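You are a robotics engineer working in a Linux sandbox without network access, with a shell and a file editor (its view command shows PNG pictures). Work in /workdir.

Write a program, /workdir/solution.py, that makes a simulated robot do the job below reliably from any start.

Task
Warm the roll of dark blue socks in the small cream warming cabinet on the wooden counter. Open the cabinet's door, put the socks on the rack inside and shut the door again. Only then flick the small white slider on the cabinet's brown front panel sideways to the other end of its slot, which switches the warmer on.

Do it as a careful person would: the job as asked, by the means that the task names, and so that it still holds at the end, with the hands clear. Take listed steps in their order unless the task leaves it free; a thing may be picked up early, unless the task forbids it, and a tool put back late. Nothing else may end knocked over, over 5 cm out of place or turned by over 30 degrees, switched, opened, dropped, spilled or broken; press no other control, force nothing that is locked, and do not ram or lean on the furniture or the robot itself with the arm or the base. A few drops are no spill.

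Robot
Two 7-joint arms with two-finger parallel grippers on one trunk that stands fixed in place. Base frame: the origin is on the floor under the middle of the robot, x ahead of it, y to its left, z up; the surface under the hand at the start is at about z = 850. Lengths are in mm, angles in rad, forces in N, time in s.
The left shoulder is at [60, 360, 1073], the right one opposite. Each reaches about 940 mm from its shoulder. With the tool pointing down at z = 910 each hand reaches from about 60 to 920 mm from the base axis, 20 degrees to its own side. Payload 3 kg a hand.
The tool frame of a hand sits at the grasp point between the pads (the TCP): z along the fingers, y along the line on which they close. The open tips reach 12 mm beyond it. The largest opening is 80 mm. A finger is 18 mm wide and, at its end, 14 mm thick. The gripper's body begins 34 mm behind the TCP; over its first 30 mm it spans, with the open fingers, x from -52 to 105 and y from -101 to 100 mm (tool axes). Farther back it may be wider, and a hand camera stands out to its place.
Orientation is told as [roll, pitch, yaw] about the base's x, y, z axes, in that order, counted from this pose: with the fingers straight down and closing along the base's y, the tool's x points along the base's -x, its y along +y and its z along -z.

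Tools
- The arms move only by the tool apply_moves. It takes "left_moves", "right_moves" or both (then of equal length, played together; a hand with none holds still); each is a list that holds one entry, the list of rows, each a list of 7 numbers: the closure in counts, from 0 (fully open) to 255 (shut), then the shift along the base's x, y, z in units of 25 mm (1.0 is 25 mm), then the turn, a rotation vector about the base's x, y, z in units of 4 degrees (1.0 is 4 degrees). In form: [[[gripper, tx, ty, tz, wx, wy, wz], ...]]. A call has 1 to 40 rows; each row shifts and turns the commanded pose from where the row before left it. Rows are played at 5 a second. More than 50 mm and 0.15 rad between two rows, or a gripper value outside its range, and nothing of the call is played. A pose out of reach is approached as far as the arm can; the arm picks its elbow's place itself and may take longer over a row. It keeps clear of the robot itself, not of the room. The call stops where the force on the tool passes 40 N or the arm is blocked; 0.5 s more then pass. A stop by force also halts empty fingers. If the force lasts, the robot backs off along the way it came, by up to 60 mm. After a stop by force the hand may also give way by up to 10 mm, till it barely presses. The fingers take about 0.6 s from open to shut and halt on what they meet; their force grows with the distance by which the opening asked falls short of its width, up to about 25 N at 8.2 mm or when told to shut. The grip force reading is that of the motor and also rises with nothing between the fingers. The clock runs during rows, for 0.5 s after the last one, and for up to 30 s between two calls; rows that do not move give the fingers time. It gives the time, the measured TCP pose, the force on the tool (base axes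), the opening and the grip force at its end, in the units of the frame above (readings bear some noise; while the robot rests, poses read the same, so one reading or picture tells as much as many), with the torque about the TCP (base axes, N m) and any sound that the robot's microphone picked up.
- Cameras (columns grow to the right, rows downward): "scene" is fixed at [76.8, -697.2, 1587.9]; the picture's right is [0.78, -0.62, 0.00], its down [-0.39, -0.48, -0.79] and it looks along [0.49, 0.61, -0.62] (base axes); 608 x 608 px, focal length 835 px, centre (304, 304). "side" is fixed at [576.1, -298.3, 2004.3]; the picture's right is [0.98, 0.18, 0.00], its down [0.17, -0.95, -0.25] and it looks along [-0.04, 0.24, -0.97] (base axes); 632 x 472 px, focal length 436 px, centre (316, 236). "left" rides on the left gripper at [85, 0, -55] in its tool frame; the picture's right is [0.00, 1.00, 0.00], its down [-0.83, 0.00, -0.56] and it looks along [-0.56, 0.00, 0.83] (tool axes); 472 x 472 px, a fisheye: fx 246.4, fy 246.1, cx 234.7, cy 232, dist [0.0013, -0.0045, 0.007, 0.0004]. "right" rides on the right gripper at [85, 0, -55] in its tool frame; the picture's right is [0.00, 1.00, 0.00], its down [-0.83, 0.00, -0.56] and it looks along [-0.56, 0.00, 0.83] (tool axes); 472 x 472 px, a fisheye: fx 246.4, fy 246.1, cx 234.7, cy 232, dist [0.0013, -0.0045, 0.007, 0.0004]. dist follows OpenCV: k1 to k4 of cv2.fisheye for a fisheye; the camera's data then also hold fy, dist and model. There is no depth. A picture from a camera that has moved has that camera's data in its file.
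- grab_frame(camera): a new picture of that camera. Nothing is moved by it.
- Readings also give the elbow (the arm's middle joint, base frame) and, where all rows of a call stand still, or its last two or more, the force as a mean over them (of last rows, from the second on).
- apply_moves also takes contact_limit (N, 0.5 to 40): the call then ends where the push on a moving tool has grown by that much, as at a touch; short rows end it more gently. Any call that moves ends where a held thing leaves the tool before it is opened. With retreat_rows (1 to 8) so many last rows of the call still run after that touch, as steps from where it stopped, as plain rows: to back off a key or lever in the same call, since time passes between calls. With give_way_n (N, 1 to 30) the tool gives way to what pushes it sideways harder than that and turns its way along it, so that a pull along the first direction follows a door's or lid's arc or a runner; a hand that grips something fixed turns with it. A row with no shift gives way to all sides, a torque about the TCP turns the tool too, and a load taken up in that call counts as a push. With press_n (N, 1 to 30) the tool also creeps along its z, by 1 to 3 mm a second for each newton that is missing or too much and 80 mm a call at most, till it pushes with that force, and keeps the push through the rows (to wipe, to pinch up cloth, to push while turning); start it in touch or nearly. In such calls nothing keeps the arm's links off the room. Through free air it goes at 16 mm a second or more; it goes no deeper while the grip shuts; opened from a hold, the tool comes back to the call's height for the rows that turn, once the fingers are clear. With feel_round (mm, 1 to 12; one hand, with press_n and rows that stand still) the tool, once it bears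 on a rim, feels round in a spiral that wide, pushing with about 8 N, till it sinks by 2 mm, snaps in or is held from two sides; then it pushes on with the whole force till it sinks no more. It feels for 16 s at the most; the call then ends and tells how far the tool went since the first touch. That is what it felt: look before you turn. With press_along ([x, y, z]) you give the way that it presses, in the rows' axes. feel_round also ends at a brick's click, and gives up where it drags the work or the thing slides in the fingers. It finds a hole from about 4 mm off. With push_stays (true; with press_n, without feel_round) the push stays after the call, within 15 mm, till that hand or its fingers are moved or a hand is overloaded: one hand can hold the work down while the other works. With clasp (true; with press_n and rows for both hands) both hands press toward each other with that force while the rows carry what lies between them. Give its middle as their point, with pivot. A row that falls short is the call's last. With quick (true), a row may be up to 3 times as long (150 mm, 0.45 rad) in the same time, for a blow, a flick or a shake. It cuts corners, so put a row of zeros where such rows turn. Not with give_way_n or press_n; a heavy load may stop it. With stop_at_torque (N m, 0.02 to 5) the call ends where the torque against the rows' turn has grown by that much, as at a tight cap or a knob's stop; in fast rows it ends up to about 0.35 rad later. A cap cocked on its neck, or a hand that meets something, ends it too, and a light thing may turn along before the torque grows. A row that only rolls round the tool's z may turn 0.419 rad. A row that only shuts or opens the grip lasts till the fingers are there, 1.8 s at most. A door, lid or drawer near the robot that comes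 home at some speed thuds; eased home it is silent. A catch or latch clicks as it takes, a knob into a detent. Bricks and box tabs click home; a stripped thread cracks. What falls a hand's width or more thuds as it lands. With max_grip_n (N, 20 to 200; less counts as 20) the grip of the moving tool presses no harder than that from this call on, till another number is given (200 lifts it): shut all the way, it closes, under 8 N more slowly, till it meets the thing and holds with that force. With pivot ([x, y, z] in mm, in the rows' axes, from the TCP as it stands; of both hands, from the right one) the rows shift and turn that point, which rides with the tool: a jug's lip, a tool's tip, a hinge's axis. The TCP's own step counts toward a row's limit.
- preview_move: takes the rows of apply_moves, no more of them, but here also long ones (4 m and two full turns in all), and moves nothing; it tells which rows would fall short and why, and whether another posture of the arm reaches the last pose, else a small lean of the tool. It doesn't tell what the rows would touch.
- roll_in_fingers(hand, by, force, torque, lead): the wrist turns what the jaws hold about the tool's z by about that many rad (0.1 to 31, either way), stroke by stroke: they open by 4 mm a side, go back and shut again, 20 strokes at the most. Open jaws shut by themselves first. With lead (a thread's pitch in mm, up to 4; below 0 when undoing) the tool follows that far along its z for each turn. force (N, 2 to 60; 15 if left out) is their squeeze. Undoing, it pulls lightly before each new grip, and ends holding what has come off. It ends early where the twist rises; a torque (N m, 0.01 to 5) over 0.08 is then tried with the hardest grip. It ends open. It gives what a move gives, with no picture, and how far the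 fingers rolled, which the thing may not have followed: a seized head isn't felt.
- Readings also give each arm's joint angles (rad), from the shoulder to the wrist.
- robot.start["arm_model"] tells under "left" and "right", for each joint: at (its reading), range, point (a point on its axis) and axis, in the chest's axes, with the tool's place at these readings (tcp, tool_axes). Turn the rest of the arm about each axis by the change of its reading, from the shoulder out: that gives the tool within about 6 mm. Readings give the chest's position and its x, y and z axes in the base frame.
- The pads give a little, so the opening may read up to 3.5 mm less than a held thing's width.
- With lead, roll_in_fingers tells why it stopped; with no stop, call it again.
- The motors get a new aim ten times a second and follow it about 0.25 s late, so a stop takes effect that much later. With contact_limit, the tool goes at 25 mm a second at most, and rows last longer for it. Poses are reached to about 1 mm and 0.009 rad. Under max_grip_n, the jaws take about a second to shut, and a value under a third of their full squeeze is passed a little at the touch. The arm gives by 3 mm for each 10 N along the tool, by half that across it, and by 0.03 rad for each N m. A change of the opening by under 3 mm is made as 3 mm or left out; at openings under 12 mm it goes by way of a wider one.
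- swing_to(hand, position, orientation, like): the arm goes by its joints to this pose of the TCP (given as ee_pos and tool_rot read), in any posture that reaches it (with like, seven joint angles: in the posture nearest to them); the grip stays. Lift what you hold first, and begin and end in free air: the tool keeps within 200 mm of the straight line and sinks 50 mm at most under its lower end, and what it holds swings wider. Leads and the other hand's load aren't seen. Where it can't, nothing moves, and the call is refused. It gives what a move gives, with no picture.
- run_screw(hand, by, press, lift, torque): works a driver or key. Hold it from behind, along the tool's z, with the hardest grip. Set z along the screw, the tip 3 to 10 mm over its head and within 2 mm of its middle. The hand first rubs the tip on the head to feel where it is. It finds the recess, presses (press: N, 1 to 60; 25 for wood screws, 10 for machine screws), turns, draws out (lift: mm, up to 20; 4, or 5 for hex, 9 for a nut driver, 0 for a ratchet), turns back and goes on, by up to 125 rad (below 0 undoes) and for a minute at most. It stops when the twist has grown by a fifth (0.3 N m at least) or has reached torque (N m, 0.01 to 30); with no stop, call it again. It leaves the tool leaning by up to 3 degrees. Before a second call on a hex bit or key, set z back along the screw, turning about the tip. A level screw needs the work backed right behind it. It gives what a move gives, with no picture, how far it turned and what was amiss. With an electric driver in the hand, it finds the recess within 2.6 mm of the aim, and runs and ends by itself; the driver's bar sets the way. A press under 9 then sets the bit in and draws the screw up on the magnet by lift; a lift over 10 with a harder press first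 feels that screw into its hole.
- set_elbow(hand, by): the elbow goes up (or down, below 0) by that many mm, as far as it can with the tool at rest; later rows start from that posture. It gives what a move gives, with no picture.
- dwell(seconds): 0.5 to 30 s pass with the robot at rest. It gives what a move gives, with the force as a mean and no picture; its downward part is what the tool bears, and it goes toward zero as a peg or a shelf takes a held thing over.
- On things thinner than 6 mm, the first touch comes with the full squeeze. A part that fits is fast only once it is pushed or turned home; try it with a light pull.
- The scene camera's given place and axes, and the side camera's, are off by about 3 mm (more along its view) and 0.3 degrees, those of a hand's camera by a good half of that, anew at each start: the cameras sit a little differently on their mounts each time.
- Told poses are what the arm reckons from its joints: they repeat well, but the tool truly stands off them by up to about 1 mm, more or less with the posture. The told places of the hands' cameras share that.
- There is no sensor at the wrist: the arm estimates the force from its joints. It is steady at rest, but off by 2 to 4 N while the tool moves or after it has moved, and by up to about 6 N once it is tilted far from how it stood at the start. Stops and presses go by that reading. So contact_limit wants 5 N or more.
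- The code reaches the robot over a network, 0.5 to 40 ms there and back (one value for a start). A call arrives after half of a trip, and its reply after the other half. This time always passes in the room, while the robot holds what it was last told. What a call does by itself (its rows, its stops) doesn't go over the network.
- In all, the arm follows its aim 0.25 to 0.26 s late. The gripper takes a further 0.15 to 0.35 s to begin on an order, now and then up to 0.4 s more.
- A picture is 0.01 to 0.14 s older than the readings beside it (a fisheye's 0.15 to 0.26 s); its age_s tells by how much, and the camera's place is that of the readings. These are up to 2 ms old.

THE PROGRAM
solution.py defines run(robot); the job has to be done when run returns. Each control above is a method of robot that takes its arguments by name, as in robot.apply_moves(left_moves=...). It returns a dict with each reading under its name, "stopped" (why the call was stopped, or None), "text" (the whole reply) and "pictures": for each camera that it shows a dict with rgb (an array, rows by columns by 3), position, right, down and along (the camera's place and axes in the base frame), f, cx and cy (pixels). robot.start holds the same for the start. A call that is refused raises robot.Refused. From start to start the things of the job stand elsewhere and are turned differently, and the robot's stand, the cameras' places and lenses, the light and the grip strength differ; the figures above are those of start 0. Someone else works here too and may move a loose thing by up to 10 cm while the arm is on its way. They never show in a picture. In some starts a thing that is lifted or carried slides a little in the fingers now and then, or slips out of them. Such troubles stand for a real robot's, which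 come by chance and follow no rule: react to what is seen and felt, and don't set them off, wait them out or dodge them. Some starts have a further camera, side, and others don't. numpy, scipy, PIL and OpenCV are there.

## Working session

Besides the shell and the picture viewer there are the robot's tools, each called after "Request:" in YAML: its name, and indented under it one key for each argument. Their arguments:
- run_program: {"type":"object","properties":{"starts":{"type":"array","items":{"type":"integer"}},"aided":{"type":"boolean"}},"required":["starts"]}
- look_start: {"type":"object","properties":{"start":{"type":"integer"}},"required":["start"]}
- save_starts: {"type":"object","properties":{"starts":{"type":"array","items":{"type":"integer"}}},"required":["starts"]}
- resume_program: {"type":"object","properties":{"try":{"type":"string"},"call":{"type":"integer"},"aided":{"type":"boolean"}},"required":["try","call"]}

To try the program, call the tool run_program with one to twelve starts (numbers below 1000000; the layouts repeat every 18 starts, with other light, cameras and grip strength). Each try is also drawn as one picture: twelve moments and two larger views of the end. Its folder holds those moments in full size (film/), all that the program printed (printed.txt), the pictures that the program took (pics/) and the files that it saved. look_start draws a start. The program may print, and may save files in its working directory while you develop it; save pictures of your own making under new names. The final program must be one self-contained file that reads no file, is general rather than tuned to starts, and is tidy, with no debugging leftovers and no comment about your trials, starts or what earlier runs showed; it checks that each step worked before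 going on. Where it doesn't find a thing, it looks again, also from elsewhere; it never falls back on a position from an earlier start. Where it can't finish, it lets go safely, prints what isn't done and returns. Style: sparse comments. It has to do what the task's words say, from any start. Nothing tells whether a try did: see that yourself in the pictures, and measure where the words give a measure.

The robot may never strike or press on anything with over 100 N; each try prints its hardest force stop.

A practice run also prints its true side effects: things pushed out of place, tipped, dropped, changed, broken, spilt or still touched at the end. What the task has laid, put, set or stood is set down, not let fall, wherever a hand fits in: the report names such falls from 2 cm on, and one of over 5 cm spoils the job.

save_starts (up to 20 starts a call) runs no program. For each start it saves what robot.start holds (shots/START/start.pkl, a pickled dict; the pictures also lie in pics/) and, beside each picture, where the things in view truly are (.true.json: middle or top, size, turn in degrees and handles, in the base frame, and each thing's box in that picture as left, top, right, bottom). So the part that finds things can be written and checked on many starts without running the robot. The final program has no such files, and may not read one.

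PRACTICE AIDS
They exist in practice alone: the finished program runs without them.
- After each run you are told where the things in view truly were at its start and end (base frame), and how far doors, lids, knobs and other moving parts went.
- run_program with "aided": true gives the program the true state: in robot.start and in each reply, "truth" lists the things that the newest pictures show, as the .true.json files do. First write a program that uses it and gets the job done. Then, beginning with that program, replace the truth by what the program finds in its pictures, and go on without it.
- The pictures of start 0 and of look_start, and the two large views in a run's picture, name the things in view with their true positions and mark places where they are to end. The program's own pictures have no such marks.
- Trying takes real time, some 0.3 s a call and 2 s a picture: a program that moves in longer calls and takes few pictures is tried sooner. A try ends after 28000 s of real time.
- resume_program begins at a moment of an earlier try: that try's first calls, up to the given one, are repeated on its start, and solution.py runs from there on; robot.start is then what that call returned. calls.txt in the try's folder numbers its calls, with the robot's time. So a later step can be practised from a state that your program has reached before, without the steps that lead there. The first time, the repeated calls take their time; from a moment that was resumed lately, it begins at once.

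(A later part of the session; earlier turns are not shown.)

```bash
cd /workdir && cat src/d_paths.py src/e_view.py src/f_cabinet.py src/dev.py
```

```text
def door_path(cabinet, start, end, option):
    """Come up to the handle, swing the door while the bar turns in the jaws, and draw back."""
    slant_from, slant_to, tilt, camera_up = option
    path = []
    for share in np.linspace(0, 1, 14):
        angle = start + share * (end - start)
        door = cabinet.swung(angle)
        axes = aim(door.yaw + rad(slant_from + share * (slant_to - slant_from)), rad(tilt), camera_up)
        path.append((door.to_base(HANDLE), axes, 12, angle))
    (first, first_axes, *_), (last, last_axes, *_) = path[0], path[-1]
    return ([(first - back * first_axes[:, 2], first_axes, 34, start) for back in (65, 30, 0)] + path[1:]
            + [(last - back * last_axes[:, 2], last_axes, 34, end) for back in (0, 25, 55)])


def door_grasps(start, end):
    slants = [(-20, -10, 0, 10, 20) if angle < rad(25) else range(-20, 61, 10) for angle in (start, end)]
    return list(itertools.product(*slants, (60, 72, 85), (False, True)))


def carry(cabinet, stops, counts, grip, door):
    """Tool poses that take the socks through the stops (x, y, lift, heading in the cabinet frame)."""
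    offset, axes = grip
    stops = np.array(stops, float)
    line = [stops[0]] + [s for a, b, n in zip(stops, stops[1:], counts) for s in np.linspace(a, b, n + 1)[1:]]
    turns = [turn_z(cabinet.yaw + heading) for *_, heading in line]
    return [(cabinet.to_base((x, y, SOCKS_Z + lift)) + turn @ offset, turn @ axes, 62, door)
            for (x, y, lift, _), turn in zip(line, turns)]


def approach(pose, way, door):
    return [(pose[0] + share * way, pose[1], 80, door) for share in (1, 0.6, 0.3, 0)]


def load_path(cabinet, door, socks, option):
    """Take the roll by one end with the hand low behind it, and lay it on the rack."""
    reverse, heading, mouth_y, rack_y, rack_x = option
    x, y, _ = cabinet.from_base(socks.origin)
    yaw, heading = wrap(socks.yaw - cabinet.yaw + np.pi * reverse), rad(heading)
    on_rack = RACK_Z - COUNTER_Z
    high, lane = on_rack + 12, -92
    stops = [(x, y, 0, yaw), (x, y, high, yaw), (lane, min(y, mouth_y), high, (yaw + heading) / 2),
             (lane, mouth_y, high, heading), (rack_x, rack_y, high, heading), (rack_x, rack_y, on_rack, heading)]
    path = carry(cabinet, stops, (1, 4, 5, 7, 1), (np.array([-26, 0, 3]), aim(0, rad(52), True)), door)
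    last = path[-1]
    out = [(place, axes, 80, door) for place, axes, *_ in (last, *path[-2:-10:-1])]
    return approach(path[0], 55 * UP - 60 * path[0][1][:, 2], door) + path[1:] + out


LOADS = list(itertools.product((0, 1), (-12, 0, 12, 24), (-160, -190, -220), (-140, -155), (100, 120)))


def shift_path(cabinet, door, socks, spot, option):
    """Take the roll from above and set it down on the spot (x, y, heading in the cabinet frame)."""
    reverse, half_turns, tilt, lean = option
    x, y, _ = cabinet.from_base(socks.origin)
    yaw = wrap(socks.yaw - cabinet.yaw + np.pi * reverse)
    heading = yaw + wrap(spot[2] - yaw, np.pi)
    heading -= np.pi * half_turns * np.sign(heading - yaw)
    stops = [(x, y, 0, yaw), (x, y, 15, yaw), (spot[0], min(y, spot[1]), 15, yaw + 0.3 * (heading - yaw)),
             (*spot[:2], 15, heading), (*spot[:2], 0, heading)]
    grip = (np.array([-0.4 * tilt, 0, 3 + abs(tilt) / 10]), aim(0, rad(tilt), lean=rad(lean)))
    path = carry(cabinet, stops, (1, 4, 6, 1), grip, door)
    return (approach(path[0], -120 * path[0][1][:, 2], door) + path[1:]
            + approach(path[-1], -70 * path[-1][1][:, 2], door)[::-1])


def slider_path(cabinet, travel, option):
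    """Put the open fingers round the knob, move sideways by the travel, and draw back."""
    slant, tilt, camera_up = option
    axes = aim(cabinet.yaw + rad(slant), rad(tilt), camera_up)
    reach = 12 * np.sin(rad(tilt)) + 9 * np.cos(rad(tilt)) + 30 * abs(np.sin(rad(slant)))
    start = np.array([-4 - reach, SLIDER[1] - SLIDER_TRAVEL * (travel > 0), SLIDER[2] + 4 * np.cos(rad(tilt))])
    end = start + (0, travel + np.sign(travel) * (30 - KNOB_WIDTH) / 2, 0)
    back = cabinet.axes.T @ axes[:, 2]
    stops = [start - 60 * back, start - 25 * back, start, end, end - 25 * back, end - 60 * back]
    return [(cabinet.to_base(stop), axes, 30, 0.0) for stop in stops]


FLICKS = list(itertools.product((-5, 0, 5), (62, 72, 80, 88), (False, True)))


class View:
    """A picture with its camera, and the spheres of the robot that may hide things in it."""

    def __init__(self, picture, centres, radii):
        self.data, self.eye = picture, np.array(picture["position"], float)
        self.axes = np.array([picture["right"], picture["down"], picture["along"]], float)
        self.fisheye = picture.get("model") == "fisheye"
        self.rgb = np.asarray(picture["rgb"], np.float32)
        self.log = np.log(cv2.GaussianBlur(self.rgb, (0, 0), 0.7) + 8)
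        height, width = self.rgb.shape[:2]
        columns, rows = np.meshgrid(np.arange(width), np.arange(height))
        self.rays = self.ray(columns, rows).astype(np.float32)
        self.free = np.ones((height, width), bool)
        if self.fisheye:
            self.free = self.rays @ self.axes[2] > np.cos(1.0)
        for centre, radius in zip(centres - self.eye, radii):
            distance = np.linalg.norm(centre)
            if distance > radius + 16:
                self.free &= self.rays @ centre.astype(np.float32) < np.sqrt(distance ** 2 - (radius + 2) ** 2)
        self.free[[0, -1]] = self.free[:, [0, -1]] = False

    def bend(self, angle):
        return 1 + sum(k * angle ** (2 * n + 2) for n, k in enumerate(self.data["dist"]))

    def project(self, points):
        x, y, z = np.moveaxis((points - self.eye) @ self.axes.T, -1, 0)
        scale = 1 / np.maximum(z, 1e-3)
        if self.fisheye:
            radius = np.hypot(x, y) + 1e-9
            angle = np.arctan2(radius, z)
            scale = angle * self.bend(np.minimum(angle, 1.5)) / radius
        data = self.data
        return np.stack([data["cx"] + data["f"] * x * scale, data["cy"] + data.get("fy", data["f"]) * y * scale], -1)

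    def ray(self, column, row):
        data = self.data
        x, y = (column - data["cx"]) / data["f"], (row - data["cy"]) / data.get("fy", data["f"])
        z = np.ones_like(x)
        if self.fisheye:
            radius = angle = np.hypot(x, y) + 1e-9
            for _ in range(4):
                angle = radius / self.bend(angle)
            z = radius / np.tan(angle)
        rays = np.stack([x, y, z], -1) @ self.axes
        return rays / np.linalg.norm(rays, axis=-1, keepdims=True)

    @staticmethod
    def nearest(image, pixels):
        column = np.clip(np.rint(pixels[..., 0]), 0, image.shape[1] - 1).astype(int)
        return image[np.clip(np.rint(pixels[..., 1]), 0, image.shape[0] - 1).astype(int), column]

    @staticmethod
    def smooth(image, pixels):
        return ndimage.map_coordinates(image, [pixels[..., 1], pixels[..., 0]], order=1, mode="nearest")


def box_entry(eye, offsets, box):
    """The share of each offset after which its ray from the eye enters the box; inf if it misses."""
    low, high = ((np.array(corner) - eye) / np.where(offsets == 0, 1e-9, offsets) for corner in box)
    enter, leave = np.minimum(low, high).max(-1), np.maximum(low, high).min(-1)
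    return np.where((enter < leave) & (enter > 0), enter, np.inf)


def grid(*axes):
    return np.array(list(itertools.product(*axes)), float)


FRONT, TOP, RIGHT = (-1, 0, 0), (0, 0, 1), (0, -1, 0)
# Mean and spread of log(R/G), log(G/B) and log(G).
COLOURS = {"cream": ((0.06, 0.11, 5.25), (0.08, 0.08, 0.4)),
           "brown": ((0.44, 0.46, 4.05), (0.09, 0.12, 0.5)),
           "wood": ((0.31, 0.49, 4.85), (0.07, 0.08, 0.35))}
PATCHES = (("cream", FRONT, 1, grid([0], [-15, -110, -200, -295], [880, 970, 1062])),
           ("cream", TOP, 1, grid([30, 130, 240], [-15, -150, -295], [1080])),
           ("brown", FRONT, 2, grid([2], [-322, -376], [920, 995, 1066])),
           ("brown", TOP, 2, grid([15, 130, 240], [-322, -376], [1080])),
           ("brown", RIGHT, 1, grid([20, 130, 240], [-388], [880, 1060])),
           ("wood", TOP, 1, grid([-45, -160], [40, -100, -240, -380], [850])))


def locate_cabinet(views):
    """Rough places of the shut cabinet by its colours, likeliest first."""
    maps = []
    for view in views:
        features = np.dstack([view.log[..., 0] - view.log[..., 1], view.log[..., 1] - view.log[..., 2],
                              view.log[..., 1]])
        maps.append({name: view.free * (2 * np.exp(-(((features - mean) / spread) ** 2).sum(-1) / 6) - 0.8)
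                     for name, (mean, spread) in COLOURS.items()})

    def score(spots, yaw):
        axes, total = turn_z(yaw), np.zeros(len(spots))
        origins = np.c_[spots, np.zeros(len(spots))] + axes @ (0, 250, 0)
        for (view, likeness), (colour, normal, weight, points) in itertools.product(zip(views, maps), PATCHES):
            facing = ((view.eye - origins) @ axes - points[0]) @ normal > 30
            pixels = view.project(origins[facing, None] + points @ axes.T)
            total[facing] += weight * view.nearest(likeness[colour], pixels).sum(1)
        best = int(np.argmax(total))
        return total[best], spots[best], Frame(*origins[best, :2], yaw)

    spots = grid(np.arange(0, 1150, 25), np.arange(-1000, 1001, 25))
    coarse = sorted((score(spots, yaw) for yaw in rad(np.arange(-100, 101, 10))), key=lambda hit: -hit[0])
    around = grid(*[np.arange(-36, 37, 6)] * 2)
    fine = [max((score(spot + around, frame.yaw + change) for change in rad(np.arange(-6, 7, 2))),
                key=lambda hit: hit[0]) for _, spot, frame in coarse[:3]]
    return [frame for _, _, frame in sorted(fine, key=lambda hit: -hit[0])]


def edge(start, end, count, bright, normal, on_door=False, radius=0.0):
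    """Rows of: point, direction, way to the brighter side, face normal, on the door, radius of a bar."""
    along = np.subtract(end, start) / np.linalg.norm(np.subtract(end, start))
    return [(*point, *along, *bright, *normal, on_door, radius) for point in np.linspace(start, end, count)]


EDGES = np.array(
    edge((2, -326, 1052), (2, -371, 1052), 6, (0, 0, -1), FRONT)
    + edge((2, -326, 1026), (2, -371, 1026), 6, (0, 0, 1), FRONT)
    + edge((2, -321, 1031), (2, -321, 1047), 4, (0, -1, 0), FRONT)
    + edge((2, -376, 1031), (2, -376, 1047), 4, (0, 1, 0), FRONT)
    + edge((30, -308, 1080), (250, -308, 1080), 12, (0, 1, 0), TOP)
    + edge((18, -20, 1080), (18, -295, 1080), 12, (1, 0, 0), TOP)
    + edge((18, -25, 1064), (18, -280, 1064), 12, (0, 0, 1), FRONT)
    + edge((18, -25, 864), (18, -280, 864), 12, (0, 0, 1), FRONT)
    + edge((18, -293, 890), (18, -293, 1050), 10, (0, -1, 0), FRONT)
    + edge((18, -309, 890), (18, -309, 1060), 10, (0, 1, 0), FRONT)
    + edge((0, -12, 864), (0, -295, 864), 16, (0, 0, 1), FRONT, True)
    + edge((0, -306, 875), (0, -306, 1065), 12, (0, 1, 0), FRONT, True)
    + edge((0, 0, 875), (0, 0, 1065), 10, (0, -1, 0), FRONT, True)
    + edge((16, -20, 1078), (16, -295, 1078), 12, (-1, 0, 0), TOP, True)
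    + edge((-32, -270, 940), (-32, -270, 1005), 6, (0, 1, 0), FRONT, True, 5)
    + edge((-32, -270, 940), (-32, -270, 1005), 6, (0, -1, 0), FRONT, True, 5))


def place_edges(state, rows):
    """The edge rows in the base frame for state = (x, y, yaw, door angle, height error)."""
    vectors = rows[:, :12].reshape(-1, 4, 3)
    placed = np.where(rows[:, 12, None, None] > 0, vectors @ turn_z(state[2] - state[3]).T,
                      vectors @ turn_z(state[2]).T)
    placed[:, 0] += (state[0], state[1], state[4])
    return placed.transpose(1, 0, 2)


def hidden(eye, points, cabinet, door, boxes=(CABINET_BOX, PANEL_BOX)):
    solids = [(cabinet, box) for box in boxes] + [(cabinet.swung(door), DOOR_BOX)]
    return np.any([box_entry(frame.from_base(eye), (points - eye) @ frame.axes, box) < 1
                   for frame, box in solids], 0)


def match_edges(view, state, reach):
    """For each edge point in view: the step in brightness that lies within reach mm of it, if any."""
    points, along, bright, normal = place_edges(state, EDGES)
    sight = view.eye - points
    distance = np.linalg.norm(sight, axis=1)
    across = np.cross(along, sight)
    across *= (np.sign((across * bright).sum(1)) / np.linalg.norm(across, axis=1).clip(1e-9))[:, None]
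    rim = across * EDGES[:, 13:]
    pixels, tangent = view.project(points + rim), view.project(points + rim + along)
    way = view.project(points + rim + across) - pixels
    tangent = (tangent - pixels) / np.linalg.norm(tangent - pixels, axis=1).clip(1e-9)[:, None]
    way -= tangent * (way * tangent).sum(1)[:, None]
    scale = np.linalg.norm(way, axis=1).clip(1e-6)
    way /= scale[:, None]
    seen = (((sight * normal).sum(1) > 0.12 * distance) & view.nearest(view.free, pixels)
            & ~hidden(view.eye, points + 3 * normal + 3 * bright, Frame(*state[:3]), state[3]))
    offsets = np.maximum(reach * scale, 2)[:, None] * np.linspace(-1, 1, 61)
    line = pixels[:, None] + offsets[..., None] * way[:, None]
    light, dark = (np.mean([view.smooth(view.rgb[..., 2], line + side * way[:, None] + k * tangent[:, None])
                            for k in (-1, 0, 1)], 0) for side in (1, -1))
    step = (light - dark) * view.nearest(view.free, line)
    best = np.argmax(step * (1 - 0.5 * np.linspace(-1, 1, 61) ** 2), 1)
    pick = np.arange(len(points)), best
    found = seen & (step[pick] > 6 + 0.08 * light[pick]) & (best > 0) & (best < 60)
    noise = (0.6 if view.fisheye else 1.5) + distance / 300
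    return seen, found, rim, line[pick], way / scale[:, None], noise


def fit_cabinet(views, cabinet, door, door_spread, reaches=(14, 8, 4, 3)):
    """Fit the cabinet's edges to the pictures: its frame, the door's angle and how many edge points agree."""
    prior = np.array([*cabinet.origin[:2], cabinet.yaw, door, 0.0])
    spread, state = np.array([reaches[0], reaches[0], reaches[0] / 400, door_spread, 1.0]), prior
    for reach in reaches:
        matches = [match_edges(view, state, reach) for view in views]

        def misses(trial):
            points = place_edges(trial, EDGES)[0]
            return np.concatenate([((view.project(points + rim) - target) * way).sum(1)[found] / noise[found]
                                   for view, (_, found, rim, target, way, noise) in zip(views, matches)])

        def residuals(change):
            miss = misses(prior + change * spread)
            return np.r_[miss / np.sqrt(np.hypot(1, miss * 4 / reach)) / 2, change]

        state = prior + spread * optimize.least_squares(residuals, (state - prior) / spread, max_nfev=15).x
    agreeing = int((np.abs(misses(state)) < 1.5).sum())
    return Frame(*state[:3]), state[3], agreeing, agreeing / max(1, sum(match[0].sum() for match in matches))


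import pickle, time
np.set_printoptions(precision=2, suppress=True, linewidth=200)
def trace(b, h, what):
    L = b.state
    tr = {t['name']: t for t in L.get('truth', [])}
    extra = ''
    if 'towel warmer door' in tr: extra += ' door %.1f' % tr['towel warmer door']['now']
    if 'towel warmer switch' in tr: extra += ' sw %.1f' % tr['towel warmer switch']['now']
    if 'rolled socks' in tr: extra += ' socks %s %s %s' % (tr['rolled socks']['centre'], tr['rolled socks'].get('yaw'), tr['rolled socks'].get('tilt'))
    odd = [l for l in L['text'].split('\n') if not l.startswith(('clock', 'left_', 'right_', 'chest', 'left joints', 'right joints'))]
    print(' ', h[0], what, 't', L['clock'], L[h + '_ee_pos'], 'F', L[h + '_contact_force'], 'op', L[h + '_opening'], L[h + '_gripper_force'], 'q', b.joints(h), extra, odd or '')
def keep(name, obj):
    pickle.dump(obj, open(name + '.pkl', 'wb'))
def truth_frame(T):
    T = {t['name']: t for t in T}
    d = T['towel warmer door']; ax = T['towel warmer switch']['axis']
    return Frame(d['pivot'][0], d['pivot'][1], rad(round(np.degrees(np.arctan2(ax[1], ax[0])) + 90)))
```

```bash
cd /workdir && cat dev/common.py dev/util.py dev/show.py dev/t9.py dev/e3.py
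```

```text
import time, sys, os
for f in sorted(os.listdir('/workdir/src')):
    if f[1] == '_' and f.endswith('.py'): exec(open(f'/workdir/src/{f}').read())
exec(open('/workdir/dev/util.py').read())
def start_views(S, cams=None):
    arms = {h: Arm(S, h) for h in HANDS}
    C = np.concatenate([arms[h].spheres(np.array(S[h + '_joint angles']), S[h + '_opening'])[0] for h in HANDS])
    Rr = np.concatenate([arms[h].radii for h in HANDS])
    return {n: View(p, C, Rr) for n, p in S['pictures'].items() if cams is None or n in cams}
import json, glob, pickle, numpy as np, cv2
from PIL import Image
np.set_printoptions(precision=3, suppress=True, linewidth=170)
def load(i):
    S = pickle.load(open(f'/workdir/shots/{i}/start.pkl','rb'))
    th = {}
    for f in glob.glob(f'/workdir/shots/{i}/pics/*.true.json'):
        for t in json.load(open(f))['things']: th[t['name']] = t
    return S, th
def true_frame(th):
    d = th['towel warmer door']; ax = th['towel warmer switch']['axis']
    yaw = np.radians(round(np.degrees(np.arctan2(ax[1], ax[0])) + 90))
    return np.array([d['pivot'][0], d['pivot'][1], yaw])
def c2b(f, P):
    c, s = np.cos(f[2]), np.sin(f[2]); P = np.asarray(P, float)
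    return np.stack([f[0] + c * P[..., 0] - s * P[..., 1], f[1] + s * P[..., 0] + c * P[..., 1], P[..., 2]], -1)
def b2c(f, P):
    c, s = np.cos(f[2]), np.sin(f[2]); P = np.asarray(P, float); x = P[..., 0] - f[0]; y = P[..., 1] - f[1]
    return np.stack([c * x + s * y, -s * x + c * y, P[..., 2]], -1)
def proj(c, P):
    d = np.asarray(P, float) - c['position']
    x, y, z = d @ c['right'], d @ c['down'], d @ c['along']
    if c.get('model') == 'fisheye':
        r = np.hypot(x, y) + 1e-9; t = np.arctan2(r, z); k = c['dist']
        td = t * (1 + k[0] * t**2 + k[1] * t**4 + k[2] * t**6 + k[3] * t**8)
        return np.stack([c['cx'] + c['f'] * td * x / r, c['cy'] + c['fy'] * td * y / r], -1)
    z = np.where(z > 1, z, np.nan)
    return np.stack([c['cx'] + c['f'] * x / z, c['cy'] + c['f'] * y / z], -1)
def ray(c, u, v):
    x = (u - c['cx']) / c['f']; y = (v - c['cy']) / c.get('fy', c['f'])
    if c.get('model') == 'fisheye':
        td = np.hypot(x, y); t = td; k = c['dist']
        for _ in range(8): t = td / (1 + k[0] * t**2 + k[1] * t**4 + k[2] * t**6 + k[3] * t**8)
        d = np.array([np.sin(t) * x / td, np.sin(t) * y / td, np.cos(t)])
    else: d = np.array([x, y, 1.0])
    d = d[0] * c['right'] + d[1] * c['down'] + d[2] * c['along']
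    return d / np.linalg.norm(d)
def tri(obs):
    A = np.zeros((3, 3)); b = np.zeros(3)
    for o, d in obs:
        M = np.eye(3) - np.outer(d, d); A += M; b += M @ o
    p = np.linalg.solve(A, b)
    return p, [round(float(np.linalg.norm(np.cross(p - o, d))), 1) for o, d in obs]
def box_edges(lo, hi):
    E = []
    for a in range(3):
        b, c = (a + 1) % 3, (a + 2) % 3
        for i in (lo, hi):
            for j in (lo, hi):
                p = np.zeros(3); p[b] = i[b]; p[c] = j[c]; q = p.copy(); p[a] = lo[a]; q[a] = hi[a]; E.append((p, q))
    return E
def draw(im, c, edges, col, s=1):
    for p, q in edges:
        uv = proj(c, np.linspace(p, q, 40))
        ok = np.isfinite(uv).all(1) & (np.abs(uv) < 3000).all(1)
        if ok.sum() > 1: cv2.polylines(im, [np.round(((uv[ok] + .5) * s - .5) * 16).astype(np.int32)], False, col, 1, cv2.LINE_AA, 4)
def up(c, s):
    return cv2.resize(np.ascontiguousarray(c['rgb']), None, fx=s, fy=s, interpolation=cv2.INTER_CUBIC)
def save(name, ims, cols=None):
    cols = cols or len(ims); h = max(i.shape[0] for i in ims); w = max(i.shape[1] for i in ims)
    W = np.zeros((h * ((len(ims) + cols - 1) // cols), w * cols, 3), np.uint8)
    for k, i in enumerate(ims): W[k // cols * h:k // cols * h + i.shape[0], k % cols * w:k % cols * w + i.shape[1]] = i
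    Image.fromarray(W).save(f'/workdir/pics/{name}.png')
import sys
exec(open('/workdir/dev/util.py').read())
d=sys.argv[1]; ims=[]
for n in sys.argv[2:]:
    c=pickle.load(open(f'/workdir/runs/{d}/{n}.pkl','rb')); im=up(c,1); cv2.putText(im,n,(5,20),0,0.7,(255,255,0),2); ims.append(im)
save('ov',ims,min(4,len(ims)))
exec(open('/workdir/dev/common.py').read())
cams=sys.argv[3].split(',') if len(sys.argv)>3 else None
def err(f,cab): return np.r_[cab.from_base(f.to_base(HANDLE))[:2]-HANDLE[:2],np.degrees(wrap(f.yaw-cab.yaw))].round(1)
for i in range(int(sys.argv[1]),int(sys.argv[2])):
    S,th=load(i); cab=Frame(*true_frame(th)); t=time.time(); V=list(start_views(S,cams).values())
    fs=locate_cabinet(V); t1=time.time()
    r=[fit_cabinet(V,f,0,1e-4,(25,14,8,4,3)) for f in fs]
    b=max(r,key=lambda x:x[2])
    print(i,err(fs[0],cab),err(b[0],cab),[(x[2],round(float(x[3]),2)) for x in r],'%.1f %.1f'%(t1-t,time.time()-t1),flush=True)
def run(robot):
    b = Body(robot); rng = np.random.default_rng(0)
    cab = truth_frame(robot.start['truth'])
    t = [t for t in robot.start['truth'] if t['name'] == 'rolled socks'][0]; socks = Frame(*t['centre'][:2], rad(t['yaw']))
    REST = np.array([-0.7, -0.5, 0, 2.2, 0, 1.4, 0])
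    def room(h, **kw):
        o = HANDS[h == 'left']
        return Room(b.arms[h], cab, b.arms[o].spheres(b.joints(o), 80), **kw)
    def go(h, q, door, **kw):
        way = route(room(h, **kw), b.joints(h), q, 80, door, rng)
        return b.swing(h, way)
    def row(h, d=(0, 0, 0), n=1, **kw):
        b.play(h, [[b.closure[h], *(np.array(d) / 25 / n), 0, 0, 0]] * n, **kw)
    go('right', REST, 0)
    h = 'left'
    p = search(room(h), h, door_grasps(0, rad(90)), lambda o: door_path(cab, 0, rad(90), o), b.joints(h), rng, 'handle')[0]
    print('DOOR', p.option, p.quality)
    b.jaws(h, 34)
    go(h, p.joints[0], 0)
    keep('pre', b.picture(h))
    b.move(h, p.path[1:3], contact_limit=12)
    b.jaws(h, 0)
    print('SEMANTICS')
    row(h, (0, 0, -3)); row(h, n=2); row(h, n=2); row(h, n=2); row(h, (0, 0, 0.2)); row(h, (0, 0, 2.8)); row(h, n=2)
    print('PULL')
    for _ in range(5): row(h, (-1.5, 0, 0))
    arc = p.path[3:-3]
    b.move(h, arc, stride=20)
    b.jaws(h, 34)
    b.move(h, p.path[-2:])
    keep('post', b.picture(h))
    go(h, REST, rad(90))
    h = 'right'; door = rad(90)
    p = search(room(h, hollow=True), h, LOADS, lambda o: load_path(cab, door, socks, o), b.joints(h), rng, 'socks')[0]
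    print('LOAD', p.option, p.quality, p.joints[0])
    go(h, p.joints[0], door, loose=[(socks, SOCKS_BOX)])
    keep('s0', b.picture(h))
    b.move(h, p.path[1:4], contact_limit=8)
    keep('s1', b.picture(h))
    b.jaws(h, 0)
    b.move(h, p.path[4:5], stride=12)
    keep('s2', b.picture(h))
    b.move(h, p.path[5:14], stride=15)
    keep('s3', b.picture(h))
    b.move(h, p.path[14:21], stride=12, contact_limit=12)
    b.move(h, p.path[21:22], stride=4, contact_limit=6)
    keep('s4', b.picture(h))
    b.jaws(h, 80)
    b.move(h, p.path[23:], stride=15)
    keep('s5', b.picture(h))
    go(h, REST, door, hollow=True)
    h = 'left'
    p = search(room(h), h, door_grasps(door, 0), lambda o: door_path(cab, door, 0, o), b.joints(h), rng, 'handle')[0]
    print('SHUT', p.option, p.quality)
    go(h, p.joints[0], door)
    keep('c0', b.picture(h))
    b.move(h, p.path[1:3], contact_limit=12)
    b.jaws(h, 0)
    b.move(h, p.path[3:-4], stride=20)
    P, Q = b.pose(h); E = p.path[-4][0]
    for s in (0.5, 0.7, 0.8, 0.9, 1.0, 1.05, 1.1):
        b.move(h, [(P + s * (E - P), Q)], stride=5)
    b.jaws(h, 34)
    b.move(h, p.path[-2:])
    keep('c1', b.picture(h))
    p = search(room(h), h, FLICKS, lambda o: slider_path(cab, -14, o), b.joints(h), rng, 'slider', tries=1000)[0]
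    print('FLICK', p.option, p.quality)
    b.jaws(h, 30)
    go(h, p.joints[0], 0)
    keep('f0', b.picture(h))
    b.move(h, p.path[1:3], contact_limit=8)
    keep('f1', b.picture(h))
    for k in range(14): row(h, (0, -2, 0))
    keep('f2', b.picture(h))
    row(h, (0, 8, 0))
    b.move(h, p.path[-2:])
    keep('f3', b.picture(h))
```

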